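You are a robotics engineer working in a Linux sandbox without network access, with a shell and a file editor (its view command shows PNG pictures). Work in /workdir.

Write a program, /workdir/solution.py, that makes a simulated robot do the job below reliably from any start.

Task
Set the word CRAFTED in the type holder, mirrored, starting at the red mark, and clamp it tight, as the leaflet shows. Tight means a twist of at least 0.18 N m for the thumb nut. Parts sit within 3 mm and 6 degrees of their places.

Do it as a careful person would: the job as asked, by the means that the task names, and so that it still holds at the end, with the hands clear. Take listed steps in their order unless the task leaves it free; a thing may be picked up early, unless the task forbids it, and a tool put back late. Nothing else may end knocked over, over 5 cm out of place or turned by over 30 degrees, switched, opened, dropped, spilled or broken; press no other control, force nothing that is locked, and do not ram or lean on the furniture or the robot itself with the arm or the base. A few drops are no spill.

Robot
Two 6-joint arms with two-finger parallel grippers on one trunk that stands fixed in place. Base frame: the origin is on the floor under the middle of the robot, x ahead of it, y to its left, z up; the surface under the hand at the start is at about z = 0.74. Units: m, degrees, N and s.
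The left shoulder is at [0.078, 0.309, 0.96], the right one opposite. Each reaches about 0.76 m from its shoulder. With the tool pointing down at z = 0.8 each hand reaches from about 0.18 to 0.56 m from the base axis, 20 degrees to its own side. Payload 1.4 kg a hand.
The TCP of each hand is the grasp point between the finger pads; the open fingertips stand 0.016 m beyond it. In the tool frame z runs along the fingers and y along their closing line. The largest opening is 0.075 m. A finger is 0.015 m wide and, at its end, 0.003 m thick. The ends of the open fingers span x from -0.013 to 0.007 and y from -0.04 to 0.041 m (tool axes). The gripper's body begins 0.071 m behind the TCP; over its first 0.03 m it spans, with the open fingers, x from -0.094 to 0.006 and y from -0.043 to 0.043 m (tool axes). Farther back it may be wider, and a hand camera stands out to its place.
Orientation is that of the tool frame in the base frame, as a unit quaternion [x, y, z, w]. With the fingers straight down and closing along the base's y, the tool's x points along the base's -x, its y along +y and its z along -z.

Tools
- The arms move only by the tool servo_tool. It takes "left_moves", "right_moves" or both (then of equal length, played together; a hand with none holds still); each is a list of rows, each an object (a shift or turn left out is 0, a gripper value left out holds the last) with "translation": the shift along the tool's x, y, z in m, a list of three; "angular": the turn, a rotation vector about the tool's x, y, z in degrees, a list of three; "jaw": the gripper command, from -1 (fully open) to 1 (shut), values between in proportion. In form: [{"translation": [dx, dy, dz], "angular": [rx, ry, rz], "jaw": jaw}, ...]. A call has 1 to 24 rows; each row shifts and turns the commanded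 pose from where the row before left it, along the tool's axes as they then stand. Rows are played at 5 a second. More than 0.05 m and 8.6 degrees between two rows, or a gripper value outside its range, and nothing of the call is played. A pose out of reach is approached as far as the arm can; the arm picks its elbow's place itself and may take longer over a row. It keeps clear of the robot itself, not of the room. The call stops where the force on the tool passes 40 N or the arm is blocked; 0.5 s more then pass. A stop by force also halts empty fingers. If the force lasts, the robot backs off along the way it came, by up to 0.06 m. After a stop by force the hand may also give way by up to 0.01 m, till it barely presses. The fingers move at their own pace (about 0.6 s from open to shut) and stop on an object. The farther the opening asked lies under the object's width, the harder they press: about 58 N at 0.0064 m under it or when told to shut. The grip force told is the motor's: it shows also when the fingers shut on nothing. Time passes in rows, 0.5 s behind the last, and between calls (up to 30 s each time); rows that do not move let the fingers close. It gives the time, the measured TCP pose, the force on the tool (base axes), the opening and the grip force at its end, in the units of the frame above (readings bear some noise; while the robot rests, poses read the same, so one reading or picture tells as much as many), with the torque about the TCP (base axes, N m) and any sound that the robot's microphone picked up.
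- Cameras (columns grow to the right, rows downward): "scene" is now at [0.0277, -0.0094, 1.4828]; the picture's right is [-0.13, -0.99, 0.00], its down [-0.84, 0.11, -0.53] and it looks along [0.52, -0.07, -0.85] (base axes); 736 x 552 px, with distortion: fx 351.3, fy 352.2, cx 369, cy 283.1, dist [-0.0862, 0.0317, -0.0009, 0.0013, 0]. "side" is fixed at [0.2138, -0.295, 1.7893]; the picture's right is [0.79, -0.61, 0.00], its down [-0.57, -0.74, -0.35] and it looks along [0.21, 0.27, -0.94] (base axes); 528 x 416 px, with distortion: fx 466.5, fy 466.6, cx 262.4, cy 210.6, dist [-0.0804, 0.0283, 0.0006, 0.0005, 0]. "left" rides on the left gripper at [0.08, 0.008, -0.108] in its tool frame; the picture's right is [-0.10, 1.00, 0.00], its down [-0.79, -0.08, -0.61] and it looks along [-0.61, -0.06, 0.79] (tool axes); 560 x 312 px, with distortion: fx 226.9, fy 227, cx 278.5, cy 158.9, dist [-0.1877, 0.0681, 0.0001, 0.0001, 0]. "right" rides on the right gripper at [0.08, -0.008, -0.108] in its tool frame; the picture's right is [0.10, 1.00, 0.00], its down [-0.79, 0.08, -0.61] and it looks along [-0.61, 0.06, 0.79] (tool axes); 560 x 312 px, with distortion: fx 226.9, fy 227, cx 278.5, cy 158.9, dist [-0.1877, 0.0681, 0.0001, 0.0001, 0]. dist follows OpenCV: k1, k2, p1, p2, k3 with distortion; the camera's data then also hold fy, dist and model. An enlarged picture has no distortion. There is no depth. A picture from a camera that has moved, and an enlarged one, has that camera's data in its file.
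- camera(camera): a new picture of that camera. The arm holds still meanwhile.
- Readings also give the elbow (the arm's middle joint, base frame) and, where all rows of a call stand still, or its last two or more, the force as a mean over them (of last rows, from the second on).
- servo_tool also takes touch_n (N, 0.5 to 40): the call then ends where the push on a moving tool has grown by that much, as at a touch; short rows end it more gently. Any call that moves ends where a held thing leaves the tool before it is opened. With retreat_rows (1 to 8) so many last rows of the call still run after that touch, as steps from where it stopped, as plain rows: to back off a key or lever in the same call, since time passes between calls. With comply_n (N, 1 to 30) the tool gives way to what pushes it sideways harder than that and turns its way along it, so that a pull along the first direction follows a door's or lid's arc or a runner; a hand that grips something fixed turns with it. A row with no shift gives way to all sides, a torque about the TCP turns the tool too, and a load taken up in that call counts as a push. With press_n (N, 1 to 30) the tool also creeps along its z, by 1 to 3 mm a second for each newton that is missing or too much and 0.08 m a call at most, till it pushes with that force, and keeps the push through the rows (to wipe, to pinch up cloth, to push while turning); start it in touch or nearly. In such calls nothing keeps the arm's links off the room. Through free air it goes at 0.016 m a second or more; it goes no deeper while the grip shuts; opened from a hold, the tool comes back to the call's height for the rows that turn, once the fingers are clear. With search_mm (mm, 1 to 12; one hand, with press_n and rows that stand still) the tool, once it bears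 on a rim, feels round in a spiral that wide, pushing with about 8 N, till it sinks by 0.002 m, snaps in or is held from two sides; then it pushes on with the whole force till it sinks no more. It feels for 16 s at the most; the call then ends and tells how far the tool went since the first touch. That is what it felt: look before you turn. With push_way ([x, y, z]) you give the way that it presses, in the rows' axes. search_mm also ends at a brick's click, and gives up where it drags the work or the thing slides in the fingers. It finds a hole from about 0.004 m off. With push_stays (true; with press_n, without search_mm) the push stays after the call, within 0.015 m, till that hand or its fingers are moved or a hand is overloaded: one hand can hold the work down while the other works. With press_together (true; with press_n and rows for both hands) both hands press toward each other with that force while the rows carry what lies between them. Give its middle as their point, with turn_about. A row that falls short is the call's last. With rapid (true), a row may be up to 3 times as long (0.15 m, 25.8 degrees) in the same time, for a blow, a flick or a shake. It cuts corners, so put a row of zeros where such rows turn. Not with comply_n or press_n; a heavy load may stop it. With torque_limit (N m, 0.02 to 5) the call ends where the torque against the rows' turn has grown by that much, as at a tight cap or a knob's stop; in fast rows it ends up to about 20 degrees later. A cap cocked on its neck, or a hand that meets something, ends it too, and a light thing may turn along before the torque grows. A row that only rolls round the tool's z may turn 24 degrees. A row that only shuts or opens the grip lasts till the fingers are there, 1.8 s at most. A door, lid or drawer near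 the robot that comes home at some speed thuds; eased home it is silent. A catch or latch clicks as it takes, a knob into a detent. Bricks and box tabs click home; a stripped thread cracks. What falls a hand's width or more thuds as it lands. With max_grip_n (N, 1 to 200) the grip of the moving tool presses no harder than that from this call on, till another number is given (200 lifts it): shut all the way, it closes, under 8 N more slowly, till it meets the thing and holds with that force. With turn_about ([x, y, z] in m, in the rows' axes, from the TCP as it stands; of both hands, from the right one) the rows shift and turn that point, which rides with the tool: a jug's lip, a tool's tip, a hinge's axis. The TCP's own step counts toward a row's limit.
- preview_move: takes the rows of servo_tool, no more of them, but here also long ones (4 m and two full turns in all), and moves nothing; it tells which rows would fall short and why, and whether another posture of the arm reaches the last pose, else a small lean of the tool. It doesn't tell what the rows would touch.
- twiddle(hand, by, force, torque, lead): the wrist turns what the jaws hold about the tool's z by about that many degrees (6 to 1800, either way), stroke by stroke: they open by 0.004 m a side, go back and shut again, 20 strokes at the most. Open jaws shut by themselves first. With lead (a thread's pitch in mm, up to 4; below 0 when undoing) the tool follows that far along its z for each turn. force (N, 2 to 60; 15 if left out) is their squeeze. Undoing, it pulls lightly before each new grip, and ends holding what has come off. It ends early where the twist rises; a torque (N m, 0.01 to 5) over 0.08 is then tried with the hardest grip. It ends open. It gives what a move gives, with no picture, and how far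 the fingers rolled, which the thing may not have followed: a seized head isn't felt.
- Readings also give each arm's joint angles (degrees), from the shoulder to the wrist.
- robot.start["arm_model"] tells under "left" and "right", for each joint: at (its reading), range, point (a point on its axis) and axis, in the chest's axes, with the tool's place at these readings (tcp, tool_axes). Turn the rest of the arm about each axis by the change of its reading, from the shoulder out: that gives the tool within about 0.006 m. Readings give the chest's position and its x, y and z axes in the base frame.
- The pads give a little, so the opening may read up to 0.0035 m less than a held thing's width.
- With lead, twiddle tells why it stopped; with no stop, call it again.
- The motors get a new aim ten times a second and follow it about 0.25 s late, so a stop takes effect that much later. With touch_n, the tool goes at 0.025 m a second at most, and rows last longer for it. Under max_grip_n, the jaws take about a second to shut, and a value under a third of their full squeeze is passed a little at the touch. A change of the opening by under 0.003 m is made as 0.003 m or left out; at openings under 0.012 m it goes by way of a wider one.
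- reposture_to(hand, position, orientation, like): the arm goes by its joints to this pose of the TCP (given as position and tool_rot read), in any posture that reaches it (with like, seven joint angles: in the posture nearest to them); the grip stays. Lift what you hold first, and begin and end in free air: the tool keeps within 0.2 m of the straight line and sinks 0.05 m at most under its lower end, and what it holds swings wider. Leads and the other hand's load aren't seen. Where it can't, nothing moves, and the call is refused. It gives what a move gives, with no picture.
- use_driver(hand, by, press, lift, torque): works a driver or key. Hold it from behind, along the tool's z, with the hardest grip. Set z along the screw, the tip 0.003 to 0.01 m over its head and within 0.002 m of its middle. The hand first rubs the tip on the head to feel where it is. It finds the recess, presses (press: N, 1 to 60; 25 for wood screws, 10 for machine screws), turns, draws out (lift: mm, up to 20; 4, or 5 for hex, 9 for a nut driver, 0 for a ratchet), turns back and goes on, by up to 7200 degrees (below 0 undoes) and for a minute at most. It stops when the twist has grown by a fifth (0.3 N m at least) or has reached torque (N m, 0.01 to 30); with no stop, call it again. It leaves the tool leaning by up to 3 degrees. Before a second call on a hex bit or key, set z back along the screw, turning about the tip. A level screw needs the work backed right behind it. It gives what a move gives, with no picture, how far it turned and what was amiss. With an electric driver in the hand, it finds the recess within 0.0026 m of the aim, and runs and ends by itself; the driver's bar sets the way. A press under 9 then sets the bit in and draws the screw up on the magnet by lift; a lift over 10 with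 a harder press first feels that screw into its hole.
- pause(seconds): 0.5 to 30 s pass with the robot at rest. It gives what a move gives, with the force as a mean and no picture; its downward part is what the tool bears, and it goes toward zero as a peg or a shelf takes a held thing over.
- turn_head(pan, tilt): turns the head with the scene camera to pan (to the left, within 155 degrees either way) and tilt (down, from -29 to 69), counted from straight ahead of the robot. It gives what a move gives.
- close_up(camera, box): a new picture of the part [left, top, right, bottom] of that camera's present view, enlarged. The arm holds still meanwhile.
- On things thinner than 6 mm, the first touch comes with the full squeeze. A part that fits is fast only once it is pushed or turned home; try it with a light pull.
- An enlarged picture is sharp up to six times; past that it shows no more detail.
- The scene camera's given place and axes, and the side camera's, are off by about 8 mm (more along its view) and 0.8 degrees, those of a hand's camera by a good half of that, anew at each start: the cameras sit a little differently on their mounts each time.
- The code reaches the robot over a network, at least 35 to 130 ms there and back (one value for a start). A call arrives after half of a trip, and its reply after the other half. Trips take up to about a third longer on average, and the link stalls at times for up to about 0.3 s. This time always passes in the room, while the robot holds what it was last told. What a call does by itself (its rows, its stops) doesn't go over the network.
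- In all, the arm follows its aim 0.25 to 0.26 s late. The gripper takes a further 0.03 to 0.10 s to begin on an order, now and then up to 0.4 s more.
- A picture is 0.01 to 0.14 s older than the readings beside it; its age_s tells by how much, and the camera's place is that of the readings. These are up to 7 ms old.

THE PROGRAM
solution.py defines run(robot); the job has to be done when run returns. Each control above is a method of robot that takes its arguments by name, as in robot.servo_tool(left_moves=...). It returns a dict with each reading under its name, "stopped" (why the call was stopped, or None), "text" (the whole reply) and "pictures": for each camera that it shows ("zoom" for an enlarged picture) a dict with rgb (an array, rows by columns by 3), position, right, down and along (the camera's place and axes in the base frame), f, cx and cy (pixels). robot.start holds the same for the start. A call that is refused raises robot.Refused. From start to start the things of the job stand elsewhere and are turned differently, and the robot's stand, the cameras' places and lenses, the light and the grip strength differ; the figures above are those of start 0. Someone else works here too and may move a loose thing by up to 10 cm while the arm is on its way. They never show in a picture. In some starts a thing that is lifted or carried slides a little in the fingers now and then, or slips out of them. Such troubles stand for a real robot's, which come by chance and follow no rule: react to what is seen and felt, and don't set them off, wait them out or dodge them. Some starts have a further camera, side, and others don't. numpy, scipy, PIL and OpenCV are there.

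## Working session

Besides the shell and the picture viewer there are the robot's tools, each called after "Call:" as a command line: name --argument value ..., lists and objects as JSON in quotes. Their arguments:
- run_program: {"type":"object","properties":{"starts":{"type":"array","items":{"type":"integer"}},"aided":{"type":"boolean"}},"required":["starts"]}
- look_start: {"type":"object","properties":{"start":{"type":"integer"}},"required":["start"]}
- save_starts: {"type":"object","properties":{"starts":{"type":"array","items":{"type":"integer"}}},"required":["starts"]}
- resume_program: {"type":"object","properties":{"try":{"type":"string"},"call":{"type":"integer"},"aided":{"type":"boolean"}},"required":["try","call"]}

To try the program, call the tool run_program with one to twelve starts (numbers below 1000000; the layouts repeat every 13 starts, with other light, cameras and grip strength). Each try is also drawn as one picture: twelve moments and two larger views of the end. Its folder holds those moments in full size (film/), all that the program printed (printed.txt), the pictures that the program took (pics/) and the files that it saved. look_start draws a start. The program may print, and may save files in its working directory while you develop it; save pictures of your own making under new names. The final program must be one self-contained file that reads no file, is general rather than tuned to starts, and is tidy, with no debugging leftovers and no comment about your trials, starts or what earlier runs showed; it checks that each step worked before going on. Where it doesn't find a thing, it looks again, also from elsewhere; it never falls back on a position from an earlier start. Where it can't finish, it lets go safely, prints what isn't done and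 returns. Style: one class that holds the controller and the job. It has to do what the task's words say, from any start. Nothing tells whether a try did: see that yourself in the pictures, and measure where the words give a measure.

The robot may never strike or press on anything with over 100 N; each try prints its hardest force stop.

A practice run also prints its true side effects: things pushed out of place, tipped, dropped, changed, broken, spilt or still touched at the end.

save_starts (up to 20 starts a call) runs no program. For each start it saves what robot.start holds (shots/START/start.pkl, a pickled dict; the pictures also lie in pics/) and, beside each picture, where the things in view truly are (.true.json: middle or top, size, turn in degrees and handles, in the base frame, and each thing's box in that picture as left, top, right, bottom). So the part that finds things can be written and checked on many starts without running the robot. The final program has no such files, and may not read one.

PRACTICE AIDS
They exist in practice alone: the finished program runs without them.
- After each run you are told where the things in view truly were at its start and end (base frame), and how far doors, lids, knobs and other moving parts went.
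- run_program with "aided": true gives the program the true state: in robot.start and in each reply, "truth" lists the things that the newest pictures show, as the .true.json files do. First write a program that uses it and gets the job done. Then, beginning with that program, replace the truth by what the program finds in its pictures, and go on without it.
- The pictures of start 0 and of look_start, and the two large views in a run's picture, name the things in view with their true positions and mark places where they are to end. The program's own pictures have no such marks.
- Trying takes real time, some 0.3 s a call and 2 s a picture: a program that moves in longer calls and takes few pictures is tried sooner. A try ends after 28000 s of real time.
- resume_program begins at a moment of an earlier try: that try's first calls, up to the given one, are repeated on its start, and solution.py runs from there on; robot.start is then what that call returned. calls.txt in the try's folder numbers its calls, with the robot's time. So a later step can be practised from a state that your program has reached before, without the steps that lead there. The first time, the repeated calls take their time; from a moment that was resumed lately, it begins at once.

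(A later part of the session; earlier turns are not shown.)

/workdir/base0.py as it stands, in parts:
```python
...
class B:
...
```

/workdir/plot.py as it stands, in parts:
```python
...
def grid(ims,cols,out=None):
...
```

View /workdir/pics/m.png

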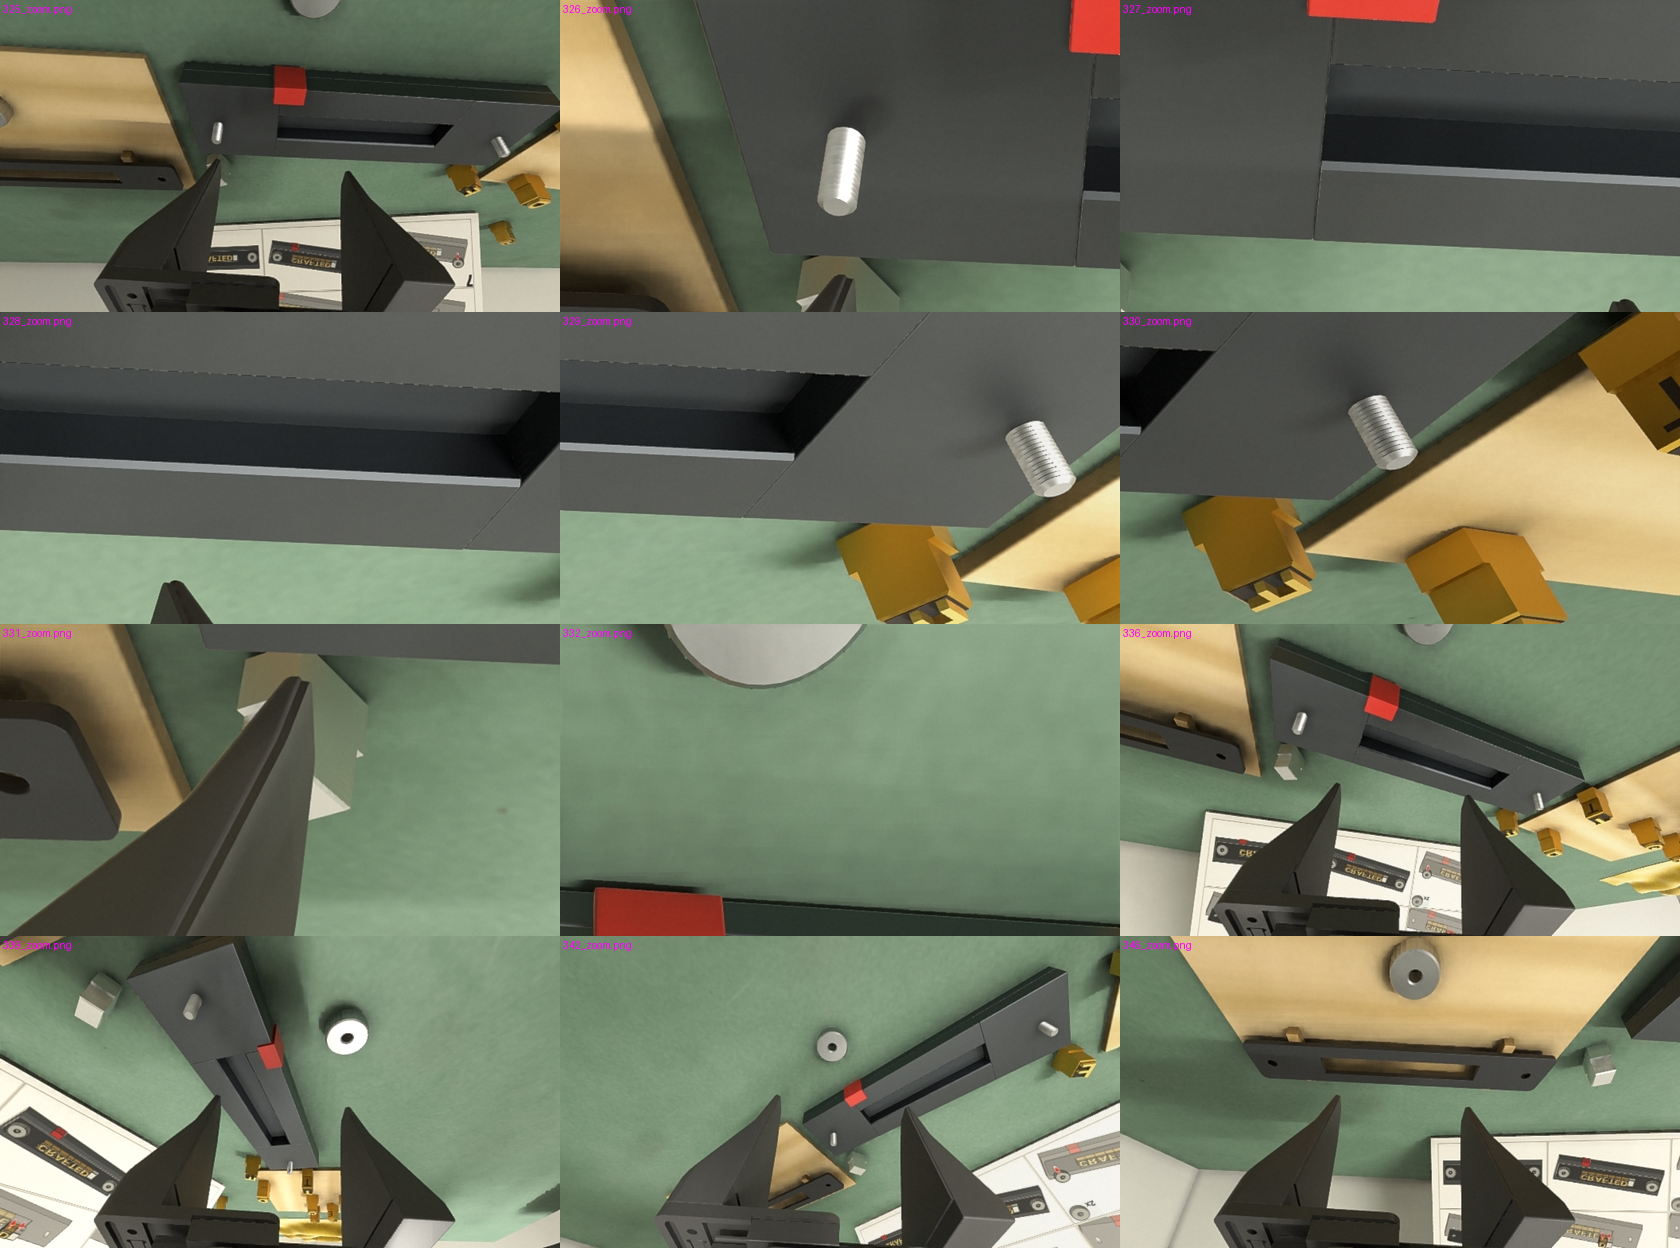

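View /workdir/pics/m2.png

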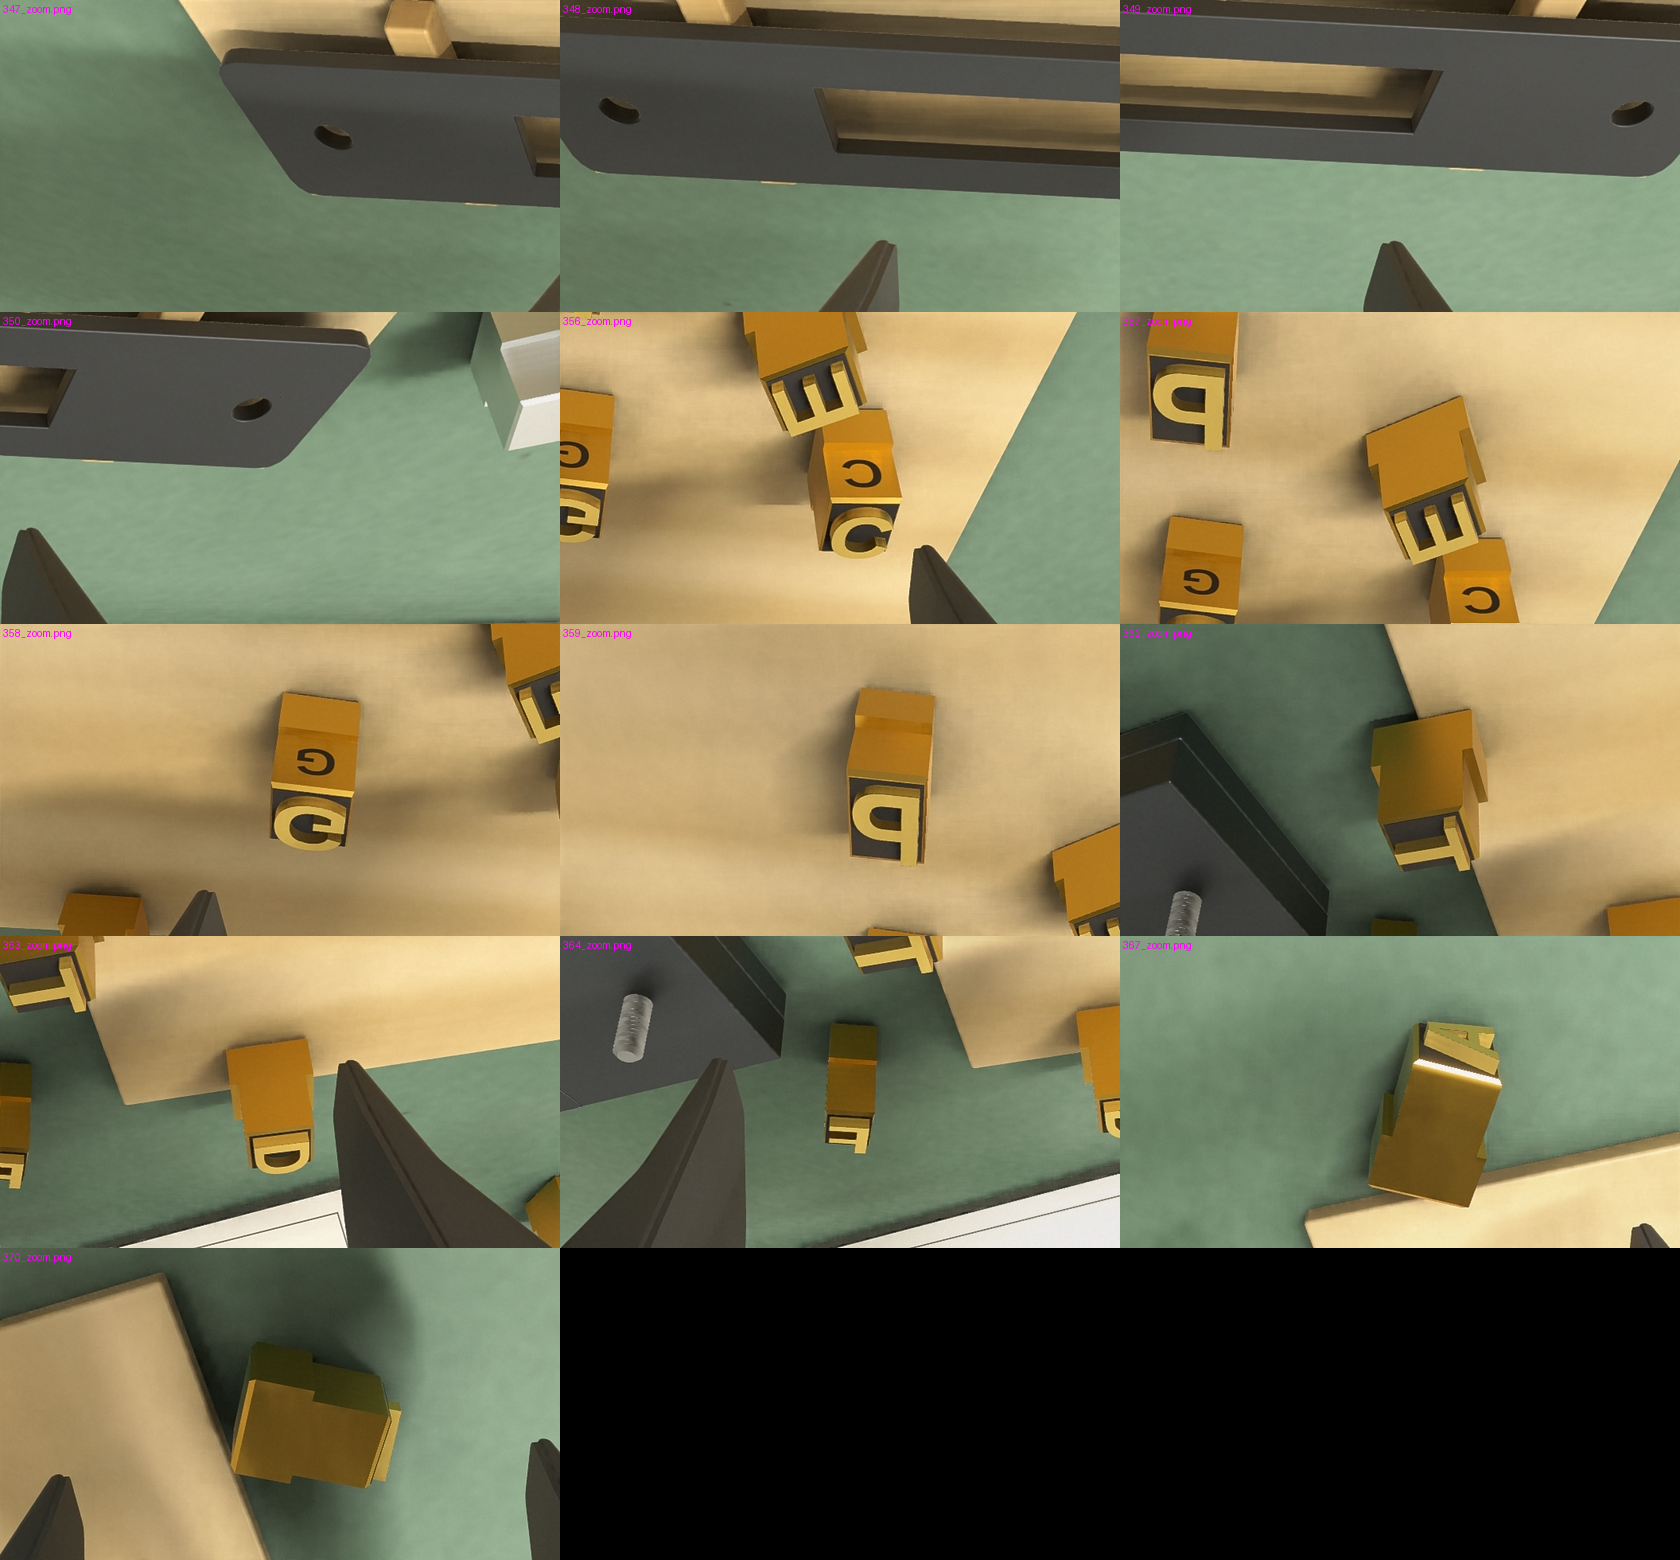

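```bash
cd /workdir; cat > vw.py <<'E'
import numpy as np, cv2, json
from scipy.spatial.transform import Rotation as Rot
np.set_printoptions(precision=4,suppress=True,linewidth=170)
def loadpic(path):
    d=json.load(open(path[:-4]+'.json')); d['rgb']=cv2.imread(path)[:,:,::-1].copy()
    for k in ('position','right','down','along'): d[k]=np.array(d[k])
    return d
def proj(p,P):
    d=np.asarray(P)-p['position']; z=d@p['along']
    return np.stack([p['cx']+p['f']*(d@p['right'])/z,p['cy']+p['f']*(d@p['down'])/z],-1)
def back(p,uv,z):
    uv=np.asarray(uv,float)
    r=p['along']+(uv[...,:1]-p['cx'])/p['f']*p['right']+(uv[...,1:]-p['cy'])/p['f']*p['down']
    return p['position']+r*((z-p['position'][2])/r[...,2:])
E
python3 -c "
from vw import *
p=loadpic('runs/002_start2/pics/008_zoom.png')
pts={'TL':(857,215),'TR':(1376,241),'BR':(1381,364),'BL':(837,335),'sTL':(979,260),'sTR':(1246,273),'sBR':(1245,315),'sBL':(974,302),'rTL':(1213,335),'rTR':(1254,337),'rBR':(1254,358),'rBL':(1212,356),'s1':(886,277),'s2':(1337,301)}
P={k:back(p,(u-736,v),0.758) for k,(u,v) in pts.items()}
c=(P['TL']+P['TR']+P['BR']+P['BL'])/4; x=P['TR']+P['BR']-P['TL']-P['BL']; x/=np.linalg.norm(x); y=np.cross([0,0,1],x)
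print(c,np.degrees(np.arctan2(x[1],x[0])))
for k in P: print(k,((P[k]-c)@x*1e3).round(1),((P[k]-c)@y*1e3).round(1))
p=loadpic('runs/002_start2/pics/009_zoom.png')
pts={'h1':(145,745),'h2':(571,761),'wTL':(227,733),'wTR':(483,742),'wBR':(487,774),'wBL':(230,765),'t':(350,712),'b':(350,792),'l':(110,745),'r':(604,761)}
P={k:back(p,(u,v-550),0.758) for k,(u,v) in pts.items()}
c=(P['h1']+P['h2'])/2; x=P['h2']-P['h1']; x/=np.linalg.norm(x); y=np.cross([0,0,1],x)
print(c,np.degrees(np.arctan2(x[1],x[0])))
for k in P: print(k,((P[k]-c)@x*1e3).round(1),((P[k]-c)@y*1e3).round(1))
"
python3 -c "
import cv2
P='runs/004_start2/pics/'
a=cv2.imread(P+'370_zoom.png')[70:270,200:440]; b=cv2.imread(P+'367_zoom.png')[70:290,200:440]; c=cv2.imread(P+'358_zoom.png')[50:250,200:440];d=cv2.imread(P+'359_zoom.png')[50:250,200:440]
from plot import grid
grid([cv2.resize(i,None,fx=3,fy=3,interpolation=cv2.INTER_CUBIC) for i in (a,b,c,d)],2,'pics/m.png')"
```

```text
[0.499  0.0183 0.758 ] -90.3205616145507
TL -115.1 30.0
TR 115.4 30.1
BR 114.8 -30.1
BL -115.1 -30.0
sTL -58.5 10.1
sTR 58.2 10.5
sBR 57.8 -10.2
sBL -58.6 -10.8
rTL 44.2 -20.6
rTR 61.6 -20.5
rBR 61.6 -30.4
rBL 44.0 -30.5
s1 -98.1 -0.7
s2 97.3 -1.1
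[ 0.5697 -0.2377  0.758 ] -89.54032740471548
h1 -97.4 -0.0
h2 97.4 0.0
wTL -58.7 8.5
wTR 59.2 8.8
wBR 57.3 -8.9
wBL -59.4 -9.3
t 0.5 23.0
b -6.9 -21.5
l -113.6 -0.7
r 112.5 0.7
```

View /workdir/pics/m.png

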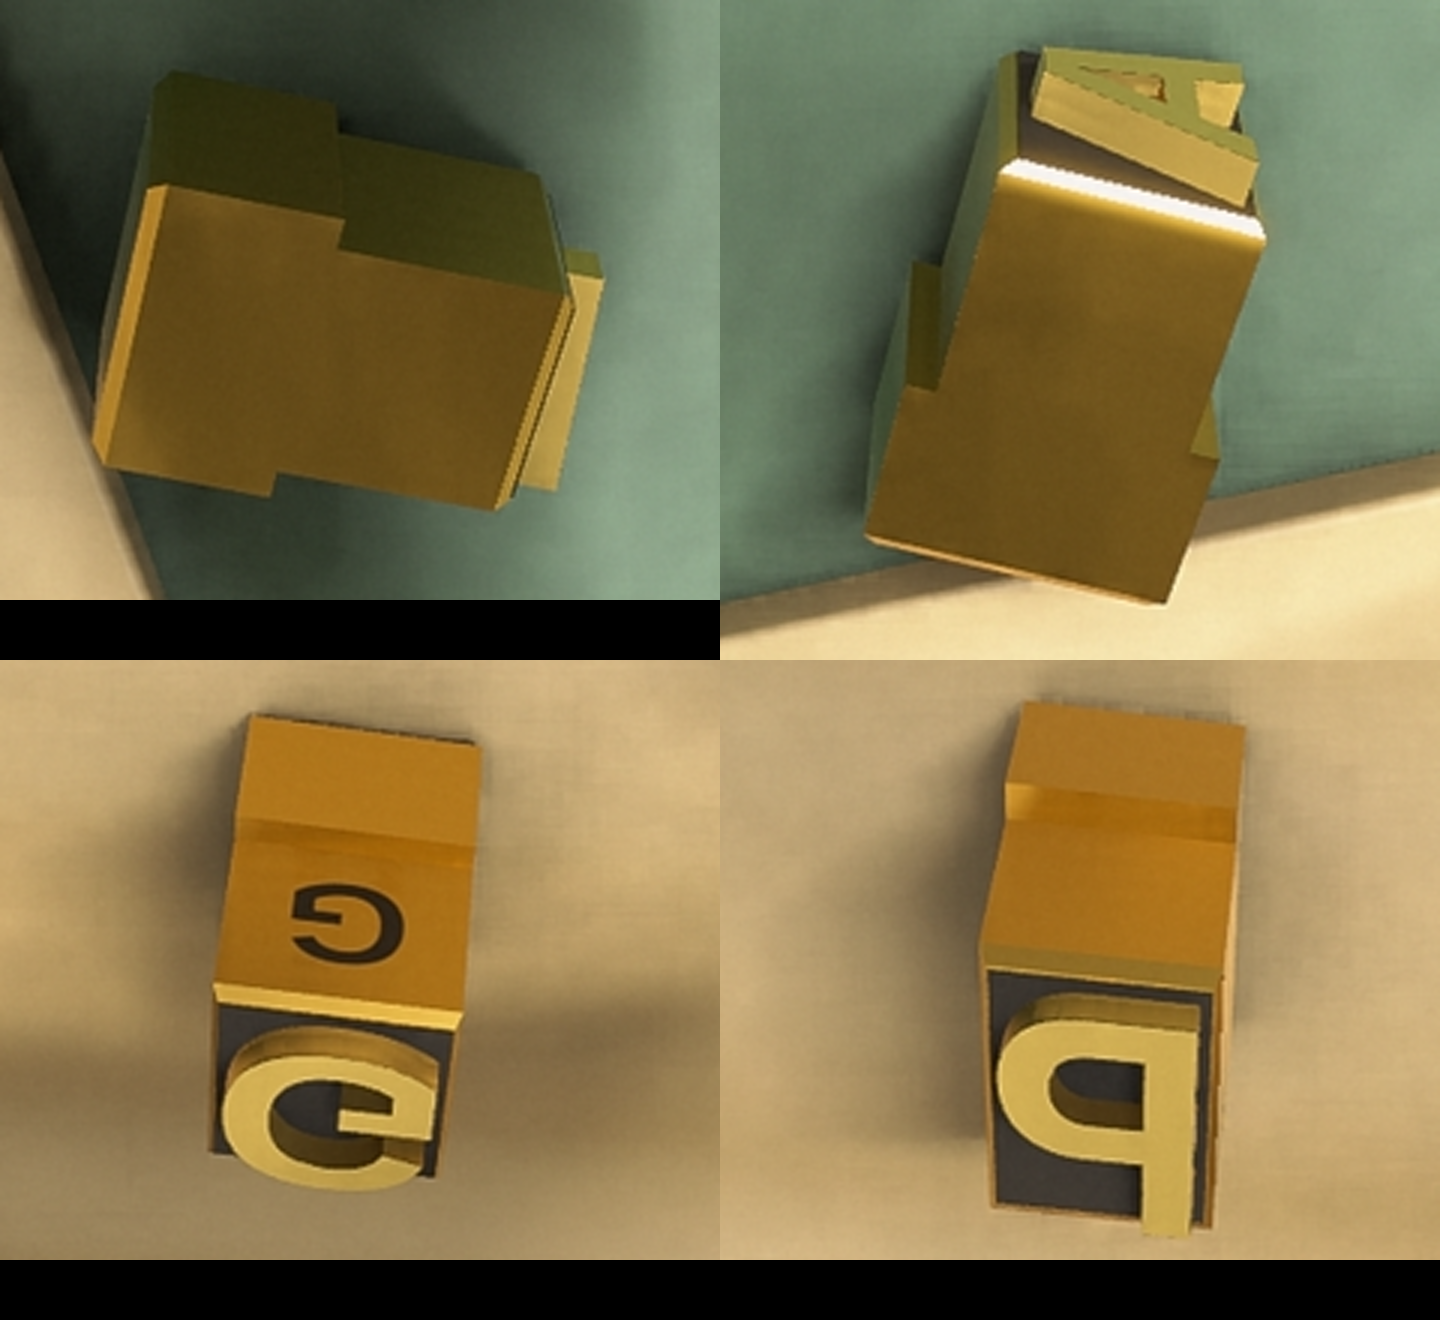

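```bash
mkdir -p /workdir/src; cd /workdir; cat > src/a_geom.py <<'E'
from types import SimpleNamespace as Record

import cv2
import numpy as np
from scipy.ndimage import gaussian_filter1d
from scipy.spatial import ConvexHull
from scipy.spatial.transform import Rotation

MM = 0.001
UP = np.array([0.0, 0.0, 1.0])


# ---------------------------------------------------------------- poses

def pose(p=(0, 0, 0), R=None):
    T = np.eye(4)
    T[:3, 3] = p
    if R is not None:
        T[:3, :3] = R
    return T


def turn(axis, degrees):
    axis = np.eye(3)["xyz".index(axis)] if isinstance(axis, str) else unit(axis)
    return Rotation.from_rotvec(axis * np.radians(degrees)).as_matrix()


def flat(p, yaw):
    return pose(p, turn("z", yaw))


def inv(T):
    return pose(-T[:3, :3].T @ T[:3, 3], T[:3, :3].T)


def apply(T, points):
    return np.asarray(points, float) @ T[:3, :3].T + T[:3, 3]


def shifted(T, by):
    return pose(by) @ T


def unit(v):
    v = np.asarray(v, float)
    return v / np.maximum(np.linalg.norm(v, axis=-1, keepdims=True), 1e-12)


def wrap(degrees, period=360.0):
    return (degrees + period / 2) % period - period / 2


def heading(v):
    return float(np.degrees(np.arctan2(v[1], v[0])))


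def yaw_of(T):
    return heading(T[:3, 0])


def lean_of(T):
    return float(np.degrees(np.arccos(np.clip(T[2, 2], -1, 1))))


def rotvec(R):
    return Rotation.from_matrix(R).as_rotvec()


def gap(A, B):
    """Shift (m) and turn (rad), in the base axes, that lead from pose A to pose B."""
    return np.r_[B[:3, 3] - A[:3, 3], rotvec(B[:3, :3] @ A[:3, :3].T)]


def nudged(T, twist):
    return pose(T[:3, 3] + twist[:3], Rotation.from_rotvec(twist[3:]).as_matrix() @ T[:3, :3])


def apart(A, B):
    """Distance in the table's plane between two poses or points."""
    a, b = (np.asarray(v)[:2, 3] if np.ndim(v) == 2 else np.asarray(v)[:2] for v in (A, B))
    return float(np.linalg.norm(a - b))


# ---------------------------------------------------------------- shapes

def slab(x0, x1, y0, y1, z):
    return [(x, y, z) for x in (x0, x1) for y in (y0, y1)]


def box(x0, x1, y0, y1, z0, z1):
    return slab(x0, x1, y0, y1, z0) + slab(x0, x1, y0, y1, z1)


def ring(x, y, z, r, n=24):
    return [(x + r * np.cos(a), y + r * np.sin(a), z) for a in np.arange(n) * 2 * np.pi / n]


def loop(points):
    return [(p, q) for p, q in zip(points, list(points[1:]) + [points[0]])]


def shape(solids, marks=(), step=1.0, tones=None):
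    """A rigid thing made of convex solids (corner lists, mm), with points sampled on its edges.

    Marks are further lines on its surface. Solids of one tone show no edge where they are flush.
    """
    hulls, lines = [], []
    for corners in solids:
        hull = ConvexHull(np.array(corners, float))
        hulls.append(np.unique(hull.equations.round(6), axis=0) * [1, 1, 1, MM])
        for i, others in enumerate(hull.neighbors):
            for k, j in enumerate(others):
                if i < j and hull.equations[i, :3] @ hull.equations[j, :3] < 0.9999:
                    lines.append((*hull.points[np.delete(hull.simplices[i], k)], False))
    lines += [(np.array(p, float), np.array(q, float), True) for p, q in marks]
    points, tangents, marked = [], [], []
    for p, q, mark in lines:
        n = int(round(np.linalg.norm(q - p) / step + 0.2 * mark))
        points += [p + (q - p) * (i + 0.5) / n for i in range(n)]
        tangents += [unit(q - p)] * n
        marked += [mark] * n
    corners = np.concatenate([np.array(c, float) for c in solids]) * MM
    return Record(hulls=hulls, tones=tones or [0] * len(hulls), corners=corners,
                  points=np.array(points) * MM, tangents=np.array(tangents), marked=np.array(marked))


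def cast(form, T, origin, rays, margin=0.0):
    """Distance, surface normal and tone where each ray first meets the shape."""
    origin, rays = apply(inv(T), origin), rays @ T[:3, :3]
    depth, normal, tone = np.full(len(rays), np.inf), np.zeros((len(rays), 3)), np.full(len(rays), -1)
    for planes, colour in zip(form.hulls, form.tones):
        slope = rays @ planes[:, :3].T
        slope[np.abs(slope) < 1e-9] = 1e-9
        t = -(planes[:, :3] @ origin + planes[:, 3] - margin) / slope
        entries = np.where(slope < 0, t, -np.inf)
        enter, leave = entries.max(1), np.where(slope > 0, t, np.inf).min(1)
        hit = (enter < leave) & (enter > 0) & (enter < depth)
        depth[hit], normal[hit], tone[hit] = enter[hit], planes[entries.argmax(1)[hit], :3], colour
    return depth, normal, tone


# ---------------------------------------------------------------- pictures

def camera_pose(picture):
    axes = np.column_stack([picture[k] for k in ("right", "down", "along")])
    return pose(picture["position"], Rotation.from_matrix(axes).as_matrix())


def view_of(picture, T):
    """An enlarged picture (no distortion) taken from camera pose T."""
    rgb = np.asarray(picture["rgb"], np.float32)
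    soft = cv2.GaussianBlur(np.sqrt(rgb + 6), (0, 0), 0.9)
    gx, gy = (cv2.Sobel(soft, cv2.CV_32F, *order, scale=0.125) for order in ((1, 0), (0, 1)))
    grain = float(np.median(np.sqrt((gx ** 2).sum(2))))
    return Record(rgb=rgb, soft=soft, gx=gx, gy=gy, grain=grain, T=T, f=float(picture["f"]),
                  centre=np.array([picture["cx"], picture["cy"]], float), size=np.array(rgb.shape[1::-1]))


def project(view, points):
    local = apply(inv(view.T), points)
    return view.centre + view.f * local[..., :2] / np.maximum(local[..., 2:], 0.01)


def rays_of(view, pixels):
    xy = (np.asarray(pixels, float) - view.centre) / view.f
    return unit(np.concatenate([xy, np.ones_like(xy[..., :1])], -1)) @ view.T[:3, :3].T


def on_plane(view, pixels, z):
    rays = rays_of(view, pixels)
    return view.T[:3, 3] + rays * (z - view.T[2, 3]) / rays[..., 2:]


def inside(view, pixels, border=2):
    return np.all((pixels > border) & (pixels < view.size - 1 - border), -1)


def sample(image, pixels):
    grid = np.asarray(pixels, np.float32)
    flat_grid = grid.reshape(len(grid), -1, 2)
    values = cv2.remap(image, flat_grid[..., 0], flat_grid[..., 1], cv2.INTER_LINEAR, borderMode=cv2.BORDER_REPLICATE)
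    return values.reshape(grid.shape[:-1] + image.shape[2:])


def edge_pixels(view, T, points, tangents):
    """Pixels of a shape's edge points, and the edges' normals in the picture."""
    world = apply(T, points)
    pixels = project(view, world)
    along = unit(project(view, world + 1e-4 * tangents @ T[:3, :3].T) - pixels)
    return world, pixels, along[:, ::-1] * [-1, 1]


def visible_edges(view, form, T, covers=()):
    """Indices of the edge points that show in the view; covers are (shape, pose) pairs that may hide them."""
    world, pixels, normals = edge_pixels(view, T, form.points, form.tangents)
    keep = np.flatnonzero(inside(view, pixels, 4) & (apply(inv(view.T), world)[:, 2] > 0.03))
    eye = view.T[:3, 3]
    pixels, normals, distance = pixels[keep], normals[keep], np.linalg.norm(world[keep] - eye, axis=1)
    straight = rays_of(view, pixels)
    shows = cast(form, T, eye, straight, -0.03 * MM)[0] > distance - 0.3 * MM
    for other, place in covers:
        shows &= cast(other, place, eye, straight, 0.6 * MM)[0] > distance - 2 * MM
    (d1, n1, t1), (d2, n2, t2) = (cast(form, T, eye, rays_of(view, pixels + s * normals)) for s in (-0.6, 0.6))
    step = np.abs(np.minimum(d1, 9) - np.minimum(d2, 9)) > 1.5 * MM + 6 * distance / view.f
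    differs = ((n1 * n2).sum(1) < 0.87) & (np.minimum(d1, d2) < 9) | (t1 != t2) | step
    return keep[shows & (differs | form.marked[keep])]


def edge_strength(view, pixels, normals):
    """From 0 to 1: how clearly the picture has an edge of that direction at each pixel."""
    gx, gy = sample(view.gx, pixels), sample(view.gy, pixels)
    nx, ny = (normals[:, k].reshape((-1,) + (1,) * (gx.ndim - 1)) for k in (0, 1))
    across, along = ((gx * nx + gy * ny) ** 2).sum(-1), ((gy * nx - gx * ny) ** 2).sum(-1)
    return across / (across + 6 * along + (3.5 * view.grain + 0.04) ** 2) * inside(view, pixels, 1)


def best_shift(view, form, T, covers, reach):
    """Slide the shape's edges over the picture by up to reach (m); gives the score and the moved pose."""
    chosen = visible_edges(view, form, T, covers)
    if len(chosen) < 12:
        return 0.0, T
    chosen = chosen[::len(chosen) // 250 + 1]
    world, pixels, normals = edge_pixels(view, T, form.points[chosen], form.tangents[chosen])
    scale = np.median(apply(inv(view.T), world)[:, 2]) / view.f
    radius = reach / scale
    offsets = np.linspace(-radius, radius, 2 * min(int(radius / 1.5) + 1, 40) + 1)
    grid = np.stack(np.meshgrid(offsets, offsets), -1)
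    score = edge_strength(view, pixels[:, None, None] + grid, normals).mean(0)
    score = cv2.GaussianBlur(score.astype(np.float32), (0, 0), 0.8) * (1 - 0.08 * (grid ** 2).sum(-1) / radius ** 2)
    best = np.unravel_index(score.argmax(), score.shape)
    return float(score[best]), shifted(T, view.T[:3, :2] @ grid[best] * scale)


def edge_offsets(view, pixels, normals, reach):
    """For each edge point, how far along its normal the picture's edge lies, and how clear it is."""
    steps = np.arange(-reach - 1, reach + 1.1, 0.5)
    along = normals[:, ::-1] * [1, -1]
    line = pixels[:, None] + normals[:, None] * steps[:, None]
    profile = sum(sample(view.soft, line + k * along[:, None]) for k in (-2, 0, 2)) / 3
    slope = np.linalg.norm(gaussian_filter1d(profile, 0.8, axis=1, order=1, mode="nearest"), axis=2) * 2
    clear = slope ** 2 / (slope ** 2 + (2.5 * view.grain + 0.03) ** 2)
    peak = (slope[:, 1:-1] >= slope[:, :-2]) & (slope[:, 1:-1] > slope[:, 2:])
    merit = peak * (clear * slope ** 0.3)[:, 1:-1] * np.exp(-0.5 * (steps[1:-1] / (0.6 * reach)) ** 2)
    rows, best = np.arange(len(pixels)), merit.argmax(1) + 1
    before, at, after = (slope[rows, best + k] for k in (-1, 0, 1))
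    fine = np.clip(0.5 * (before - after) / np.minimum(before - 2 * at + after, -1e-9), -1, 1)
    return steps[best] + 0.5 * fine, clear[rows, best] * (merit.max(1) > 0)


def refine(views, parts, T, prior, spread, covers=(), reaches=(8, 6, 4, 3, 2, 2)):
    """Fit a rigid group of (shape, pose in the group) parts to the edges in the views.

    prior is the expected pose and spread its uncertainty: a 6 x 6 covariance of gap(prior, T).
    """
    stiffness = np.linalg.inv(spread)
    support, count, information = 0.0, 0, stiffness
    for round_, reach in enumerate(reaches):
        if round_ % 3 == 0:
            chosen = [(view, form, place, visible_edges(view, form, T @ place, list(covers) + [
                (other, T @ at) for other, at in parts if at is not place])) for view in views for form, place in parts]
        rows, offsets, weights = [], [], []
        for view, form, place, index in chosen:
            if len(index):
                world, pixels, normals = edge_pixels(view, T @ place, form.points[index], form.tangents[index])
                offset, clear = edge_offsets(view, pixels, normals, reach)
                depth = apply(inv(view.T), world)[:, 2:]
                pull = np.c_[normals * view.f, -((pixels - view.centre) * normals).sum(1)] / depth @ view.T[:3, :3].T
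                rows.append(np.c_[pull, np.cross(world - T[:3, 3], pull)])
                offsets.append(offset)
                weights.append(clear)
        if not rows:
            break
        J, offset, clear = np.concatenate(rows), np.concatenate(offsets), np.concatenate(weights)
        twist, back = np.zeros(6), gap(T, prior)
        for scale in (1.0, 0.6, 0.4, 0.3, 0.3):
            weight = clear / (1 + ((offset - J @ twist) / (scale * reach)) ** 2) ** 2
            weight *= min(1.0, 150 / len(offset)) / (0.35 * reach) ** 2
            information = J.T @ (J * weight[:, None]) + stiffness
            twist = np.linalg.solve(information, J.T @ (weight * offset) + stiffness @ back)
        T = nudged(T, twist)
        support, count = float((clear * np.exp(-0.5 * ((offset - J @ twist) / 0.8) ** 2)).mean()), len(offset)
    return Record(T=T, support=support, count=count, spread=np.linalg.inv(information))


def spread_of(shift, degrees):
    """Covariance of a pose from its uncertainty in place (m) and in turn, each one number or one for each base axis."""
    return np.diag(np.r_[np.broadcast_to(shift, 3), np.radians(np.broadcast_to(degrees, 3))] ** 2)
E
cat > dev.py <<'E'
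import sys,pickle,glob,json,time
sys.path.insert(0,'/workdir/src')
from a_geom import *
from plot import grid,plot
np.set_printoptions(precision=4,suppress=True,linewidth=170)
def draw(view,parts,T,covers=(),im=None,col=(255,0,255),z=1):
    if im is None: im=cv2.resize(view.rgb[:,:,::-1].astype(np.uint8),None,fx=z,fy=z,interpolation=cv2.INTER_CUBIC).copy()
    for form,place in parts:
        idx=visible_edges(view,form,T@place,covers)
        for p in project(view,apply(T@place,form.points[idx])):
            cv2.circle(im,(int(((p[0]+.5)*z-.5)*16),int(((p[1]+.5)*z-.5)*16)),10,col,-1,cv2.LINE_AA,4)
    return im
def shapefit(make,par,groups,iters=4,reach=3):
    """groups: list of dict(views,T,covers,prior,spread,kw)"""
    from scipy.spatial import cKDTree
    keys=list(par)
    for it in range(iters):
        A=np.eye(len(keys))*0.5;bb=np.zeros(len(keys))
        for g in groups:
            kw=g.get('kw',{})
            form=make(**par,**kw)
            r=refine(g['views'],[(form,np.eye(4))],g['T'],g['T'],g['spread'],g.get('covers',()),reaches=(4,3,2,2)); g['T']=T=r.T; g['support']=r.support
            D=[]
            for k in keys:
                f2=make(**{**par,k:par[k]+0.01},**kw)
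                d,i=cKDTree(np.c_[f2.points,np.abs(f2.tangents)*1e-4]).query(np.c_[form.points,np.abs(form.tangents)*1e-4])
                dd=(f2.points[i]-form.points)/0.01; dd[d>5e-5]=0; D.append(dd)
            D=np.array(D)
            Js=[];o=[];w=[]
            for view in g['views']:
                idx=visible_edges(view,form,T,g.get('covers',()))
                if not len(idx): continue
                world,pix,nor=edge_pixels(view,T,form.points[idx],form.tangents[idx])
                off,cl=edge_offsets(view,pix,nor,reach)
                depth=apply(inv(view.T),world)[:,2:]
                pull=np.c_[nor*view.f,-((pix-view.centre)*nor).sum(1)]/depth@view.T[:3,:3].T
                Js.append(np.c_[pull,np.cross(world-T[:3,3],pull),np.einsum('kni,ni->nk',D[:,idx]@T[:3,:3].T,pull)]);o.append(off);w.append(cl/(1+(off/(0.4*reach))**2))
            J=np.concatenate(Js);o=np.concatenate(o);w=np.concatenate(w)
            H=J.T@(J*w[:,None]);gv=J.T@(w*o); Hp=np.linalg.inv(H[:6,:6]+np.linalg.inv(g['spread']))
            A+=H[6:,6:]-H[6:,:6]@Hp@H[:6,6:]; bb+=gv[6:]-H[6:,:6]@Hp@gv[:6]
        d=np.linalg.solve(A,bb)
        par={k:par[k]+d[i] for i,k in enumerate(keys)}
    print({k:(round(float(par[k]),2),round(float(np.sqrt(np.linalg.inv(A)[i,i])),2)) for i,k in enumerate(keys)},[round(g['support'],2) for g in groups])
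    return par
E
cat > m1.py <<'E'
from dev import *
from vw import loadpic
def holder(W=30,H=18,SL=58,SW=10.3,CH=1.0,SD=6,SX=97.5,SR=3,ST=36,RX0=44,RX1=62,RY0=-31,RY1=-21,RZ=18.5,BH=6):
    L=115
    sol=[box(-L,L,-W,W,0,SD),box(-L,-SL,-W,W,SD,H),box(SL,L,-W,W,SD,H)]
    for s in(-1,1):
        sol.append([(x,s*y,z) for x in(-SL,SL) for y,z in((SW,SD),(SW,H-CH),(SW+CH,H),(W,H),(W,SD))])
    for s in(-1,1):
        sol.append(ring(s*SX,0,H,SR,16)+ring(s*SX,0,ST-0.6,SR,16)+ring(s*SX,0,ST,SR-0.6,16))
    sol.append(box(RX0,RX1,RY0,RY1,0,RZ))
    return shape(sol,step=1.5,tones=[0]*5+[1,1,2])
if __name__=='__main__':
    log=pickle.load(open('runs/004_start2/log.pkl','rb'))
    T0=flat([0.503,0.021,0.74],-91); form=holder(); I=np.eye(4)
    groups=[];ims=[]
    for tag in('v0','v1','v2','v3'):
        L=[l for l in log if l['tag']==tag and l['box'] is not None]
        views=[view_of(l['pic'],camera_pose(l['pic'])) for l in L]
        t=time.time();best=None
        for ax in 'xyz':
          for a in(-3,0,3):
            C=views[0].T; E=pose(C[:3,3])@pose(R=turn(ax,a))@pose(-C[:3,3])
            s,T=best_shift(views[0],form,E@T0,(),0.03)
            r=refine(views[:1],[(form,I)],T,T0,spread_of(0.02,5),reaches=(10,8,6,6,4,4,3,2,2))
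            if best is None or r.support>best.support: best=r
        r=refine(views,[(form,I)],best.T,T0,spread_of(0.02,5))
        g=gap(T0,r.T);print(tag,time.time()-t,r.support,g[:3]*1e3,np.degrees(g[3:]))
        groups.append(dict(views=views,T=r.T,spread=spread_of(0.02,5)))
    p=loadpic('runs/002_start2/pics/008_zoom.png'); v=view_of(p,camera_pose(p))
    s,T=best_shift(v,form,T0,(),0.02); r=refine([v],[(form,I)],T,T0,spread_of(0.02,2)); g=gap(T0,r.T);print(s,r.support,g[:3]*1e3,np.degrees(g[3:]))
    groups.append(dict(views=[v],T=r.T,spread=spread_of(0.02,5)))
    par=dict(W=30,H=18,SL=58,SW=10.3,CH=1.0,SD=6,SX=97.5,SR=3,ST=36,RX0=44,RX1=62,RY0=-31,RY1=-21,RZ=18.5)
    par=shapefit(holder,par,groups,5,6); par=shapefit(holder,par,groups,4,3)
    form=holder(**par)
    for g in groups:
        for v in g['views']: ims.append(draw(v,[(form,I)],g['T']))
    grid(ims[:9],3,'pics/m.png')
E
time python3 m1.py
```

```text
v0 1.4192819595336914 0.6151720270700851 [-1.4766 -3.1382 -7.8824] [-0.8724  3.7599  3.3347]
v1 1.2318594455718994 0.7109656349234537 [ 1.662  -1.5967 -8.9554] [-1.2103  2.2299  3.0577]
v2 1.1232783794403076 0.7226244526754646 [-0.8585 -0.867  -8.6005] [-0.9244  2.5664  2.5069]
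v3 0.9864928722381592 0.7714638136185994 [-2.5846 -4.8559 -9.5478] [-0.3594  2.856   2.6216]
0.5704333172256318 0.6761360256247971 [-4.3186 -2.1737  0.9826] [ 0.1118 -0.2921  0.6289]
{'W': (29.81, 0.04), 'H': (19.58, 0.08), 'SL': (58.09, 0.03), 'SW': (10.23, 0.02), 'CH': (0.92, 0.01), 'SD': (7.97, 0.07), 'SX': (97.37, 0.03), 'SR': (2.4, 0.02), 'ST': (36.69, 0.11), 'RX0': (43.87, 0.06), 'RX1': (61.96, 0.05), 'RY0': (-31.47, 0.08), 'RY1': (-20.7, 0.12), 'RZ': (21.19, 0.16)} [0.7, 0.81, 0.75, 0.81, 0.8]
{'W': (30.01, 0.04), 'H': (19.57, 0.08), 'SL': (58.23, 0.02), 'SW': (10.33, 0.02), 'CH': (1.02, 0.01), 'SD': (7.9, 0.07), 'SX': (97.63, 0.03), 'SR': (2.6, 0.02), 'ST': (35.88, 0.1), 'RX0': (44.1, 0.06), 'RX1': (62.26, 0.05), 'RY0': (-31.7, 0.08), 'RY1': (-20.83, 0.13), 'RZ': (21.09, 0.17)} [0.77, 0.81, 0.75, 0.8, 0.81]
real	0m17.341s
user	0m18.053s
sys	0m0.540s
```

View /workdir/pics/m.png

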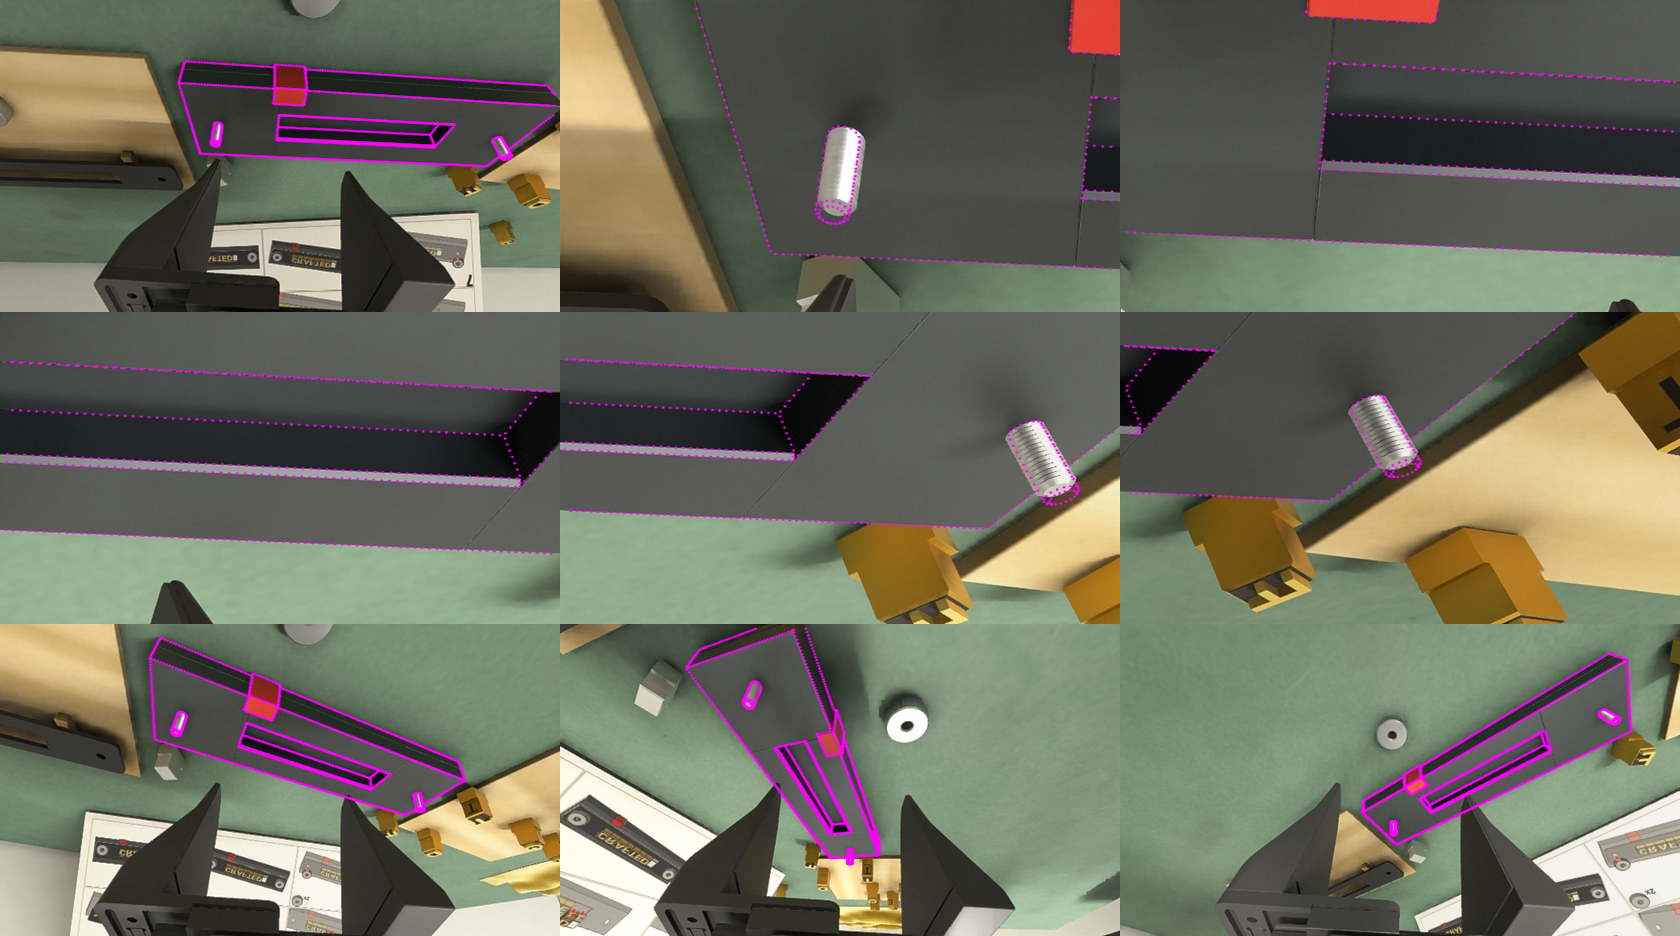

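```bash
cd /workdir; cat > m2.py <<'E'
from dev import *
from vw import loadpic
from m1 import holder
def letter(w=15,D=10,B=8,HF=12,HB=27.5,C1=0.8,C2=0.8,DW=0.0):
    x=w/2+DW
    return shape([slab(-x+C1,x-C1,-D+C1,D-C1,0)+slab(-x,x,-D,D,C1)+slab(-x,x,-D,D,HF),
                  slab(-x,x,-B,B,HF)+slab(-x,x,-B,B,HB-C2)+slab(-x+C2,x-C2,-B+C2,B-C2,HB)],step=0.7)
def search(view,form,T0,reach=0.015,covers=(),angs=(-4,0,4),sp=spread_of(0.01,4)):
    best=None
    for ax in 'yz':
        for a in angs:
            s,T=best_shift(view,form,pose(T0[:3,3],turn(ax,a)@T0[:3,:3]),covers,reach)
            r=refine([view],[(form,np.eye(4))],T,T,sp,covers,reaches=(8,6,6,4,4,3,2,2))
            if best is None or r.support>best.support: best=r
    return best
if __name__=='__main__':
    log=pickle.load(open('runs/004_start2/log.pkl','rb'));I=np.eye(4)
    groups=[]
    for tag in('v0','v1','v2','v3'):
        L=[l for l in log if l['tag']==tag and l['box'] is not None]
        views=[view_of(l['pic'],camera_pose(l['pic'])) for l in L]
        T0=pose([0.502,0.019,0.731],turn('y',3)@turn('z',-88.2)); form=holder(H=20,SD=8,SX=97.7,SL=58.3,RZ=21,RY0=-32,ST=35)
        s,T=best_shift(views[0],form,T0,(),0.02)
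        r=refine(views,[(form,I)],T,T0,spread_of(0.02,5),reaches=(10,8,6,6,4,4,3,2,2))
        groups.append(dict(views=views,T=r.T,spread=spread_of(0.02,5)))
    par=dict(W=30,H=20,SL=58.3,SW=10.3,CH=1.0,SD=8,SX=97.7,SR=3,ST=35,RX0=44,RX1=62,RY0=-32,RY1=-21,RZ=21)
    par=shapefit(holder,par,groups,4,3)
    L=[l for l in log if l['tag'] in('l0','l1','l2','l3') and l['box'] is not None]
    info=[(15,[0.519,0.34,0.746],-93),(13,[0.485,0.327,0.746],22),(16,[0.512,0.278,0.746],-102),(13,[0.459,0.285,0.746],81),(14,[0.498,0.18,0.746],-8),(16,[0.573,0.21,0.746],172),(12,[0.563,0.14,0.74],61)]
    groups=[];ims=[]
    for k,l in enumerate(L):
        v=view_of(l['pic'],camera_pose(l['pic']))
        if k<7: w,p,yaw=info[k]; T0=flat(p,yaw)
        else:
            w=17; R=turn('z',-12+180)@turn('y',90); T0=pose(np.array([0.404,0.225,0.748])-R@[0,0,0.015],R)
            best=None
            for a in range(-40,41,10):
                R=turn('z',a+180)@turn('y',90); r=search(v,letter(w),pose(np.array([0.404,0.225,0.748])-R@[0,0,0.015],R),angs=(0,))
                if best is None or r.support>best.support: best=r
            T0=best.T
        r=search(v,letter(w),T0); g=gap(T0,r.T); print(k,r.support,g[:3]*1e3,np.degrees(g[3:]))
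        groups.append(dict(views=[v],T=r.T,spread=spread_of(0.02,5),kw=dict(w=w)))
    par=dict(B=8,HF=12,HB=27.5,C1=0.8,C2=0.8)
    par=shapefit(letter,par,groups,4,5);par=shapefit(letter,par,groups,4,3)
    for g in groups:
        v=g['views'][0]; im=draw(v,[(letter(**g['kw'],**par),I)],g['T'],z=2); c=(project(v,apply(g['T'],[0,0,0.015]))*2).astype(int)
        im=cv2.copyMakeBorder(im,220,220,220,220,0); ims.append(im[c[1]:c[1]+440,c[0]:c[0]+440])
    grid(ims,3,'pics/m.png')
E
time python3 m2.py
```

```text
{'W': (30.09, 0.04), 'H': (19.56, 0.08), 'SL': (58.23, 0.02), 'SW': (10.33, 0.02), 'CH': (1.03, 0.01), 'SD': (7.91, 0.08), 'SX': (97.47, 0.03), 'SR': (2.91, 0.02), 'ST': (33.96, 0.1), 'RX0': (44.02, 0.08), 'RX1': (62.32, 0.06), 'RY0': (-31.69, 0.1), 'RY1': (-20.56, 0.15), 'RZ': (20.68, 0.19)} [0.8, 0.85, 0.76, 0.83]
0 0.7298639167122296 [ 4.6039  6.262  -0.9971] [ 2.1594  1.1952 -2.6368]
1 0.7255330430472673 [0.5624 7.6687 2.9053] [ 2.2177 -0.0675 -2.6071]
2 0.6420563151948896 [-1.0338  6.8986 -0.2289] [ 2.9464  0.0348 -1.6581]
3 0.6844276700055949 [-1.3077  8.4784  2.4084] [ 0.5327  0.7254 -2.9852]
4 0.7742949421701857 [2.0179 4.9165 2.3033] [ 1.5047 -0.619  -2.9868]
5 0.8703118025044548 [3.1853 0.9135 1.9409] [ 1.8605  0.1303 -3.4728]
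6 0.8036874962555242 [ 2.7979 -0.1111 -3.2722] [ 1.2633  0.9908 -2.9529]
7 0.7760072544412334 [-0.0105  0.0065  0.0091] [0.02   0.0208 0.0055]
8 0.7457519112429246 [-0.0035 -0.0058  0.0173] [ 0.007  -0.0088  0.0023]
{'B': (7.97, 0.01), 'HF': (11.81, 0.04), 'HB': (27.03, 0.05), 'C1': (0.99, 0.03), 'C2': (0.82, 0.01)} [0.73, 0.72, 0.67, 0.67, 0.8, 0.88, 0.82, 0.81, 0.81]
{'B': (7.99, 0.01), 'HF': (11.81, 0.04), 'HB': (26.95, 0.05), 'C1': (1.0, 0.03), 'C2': (0.81, 0.01)} [0.72, 0.73, 0.68, 0.67, 0.8, 0.87, 0.81, 0.82, 0.86]
real	0m16.946s
user	0m17.314s
sys	0m1.022s
```

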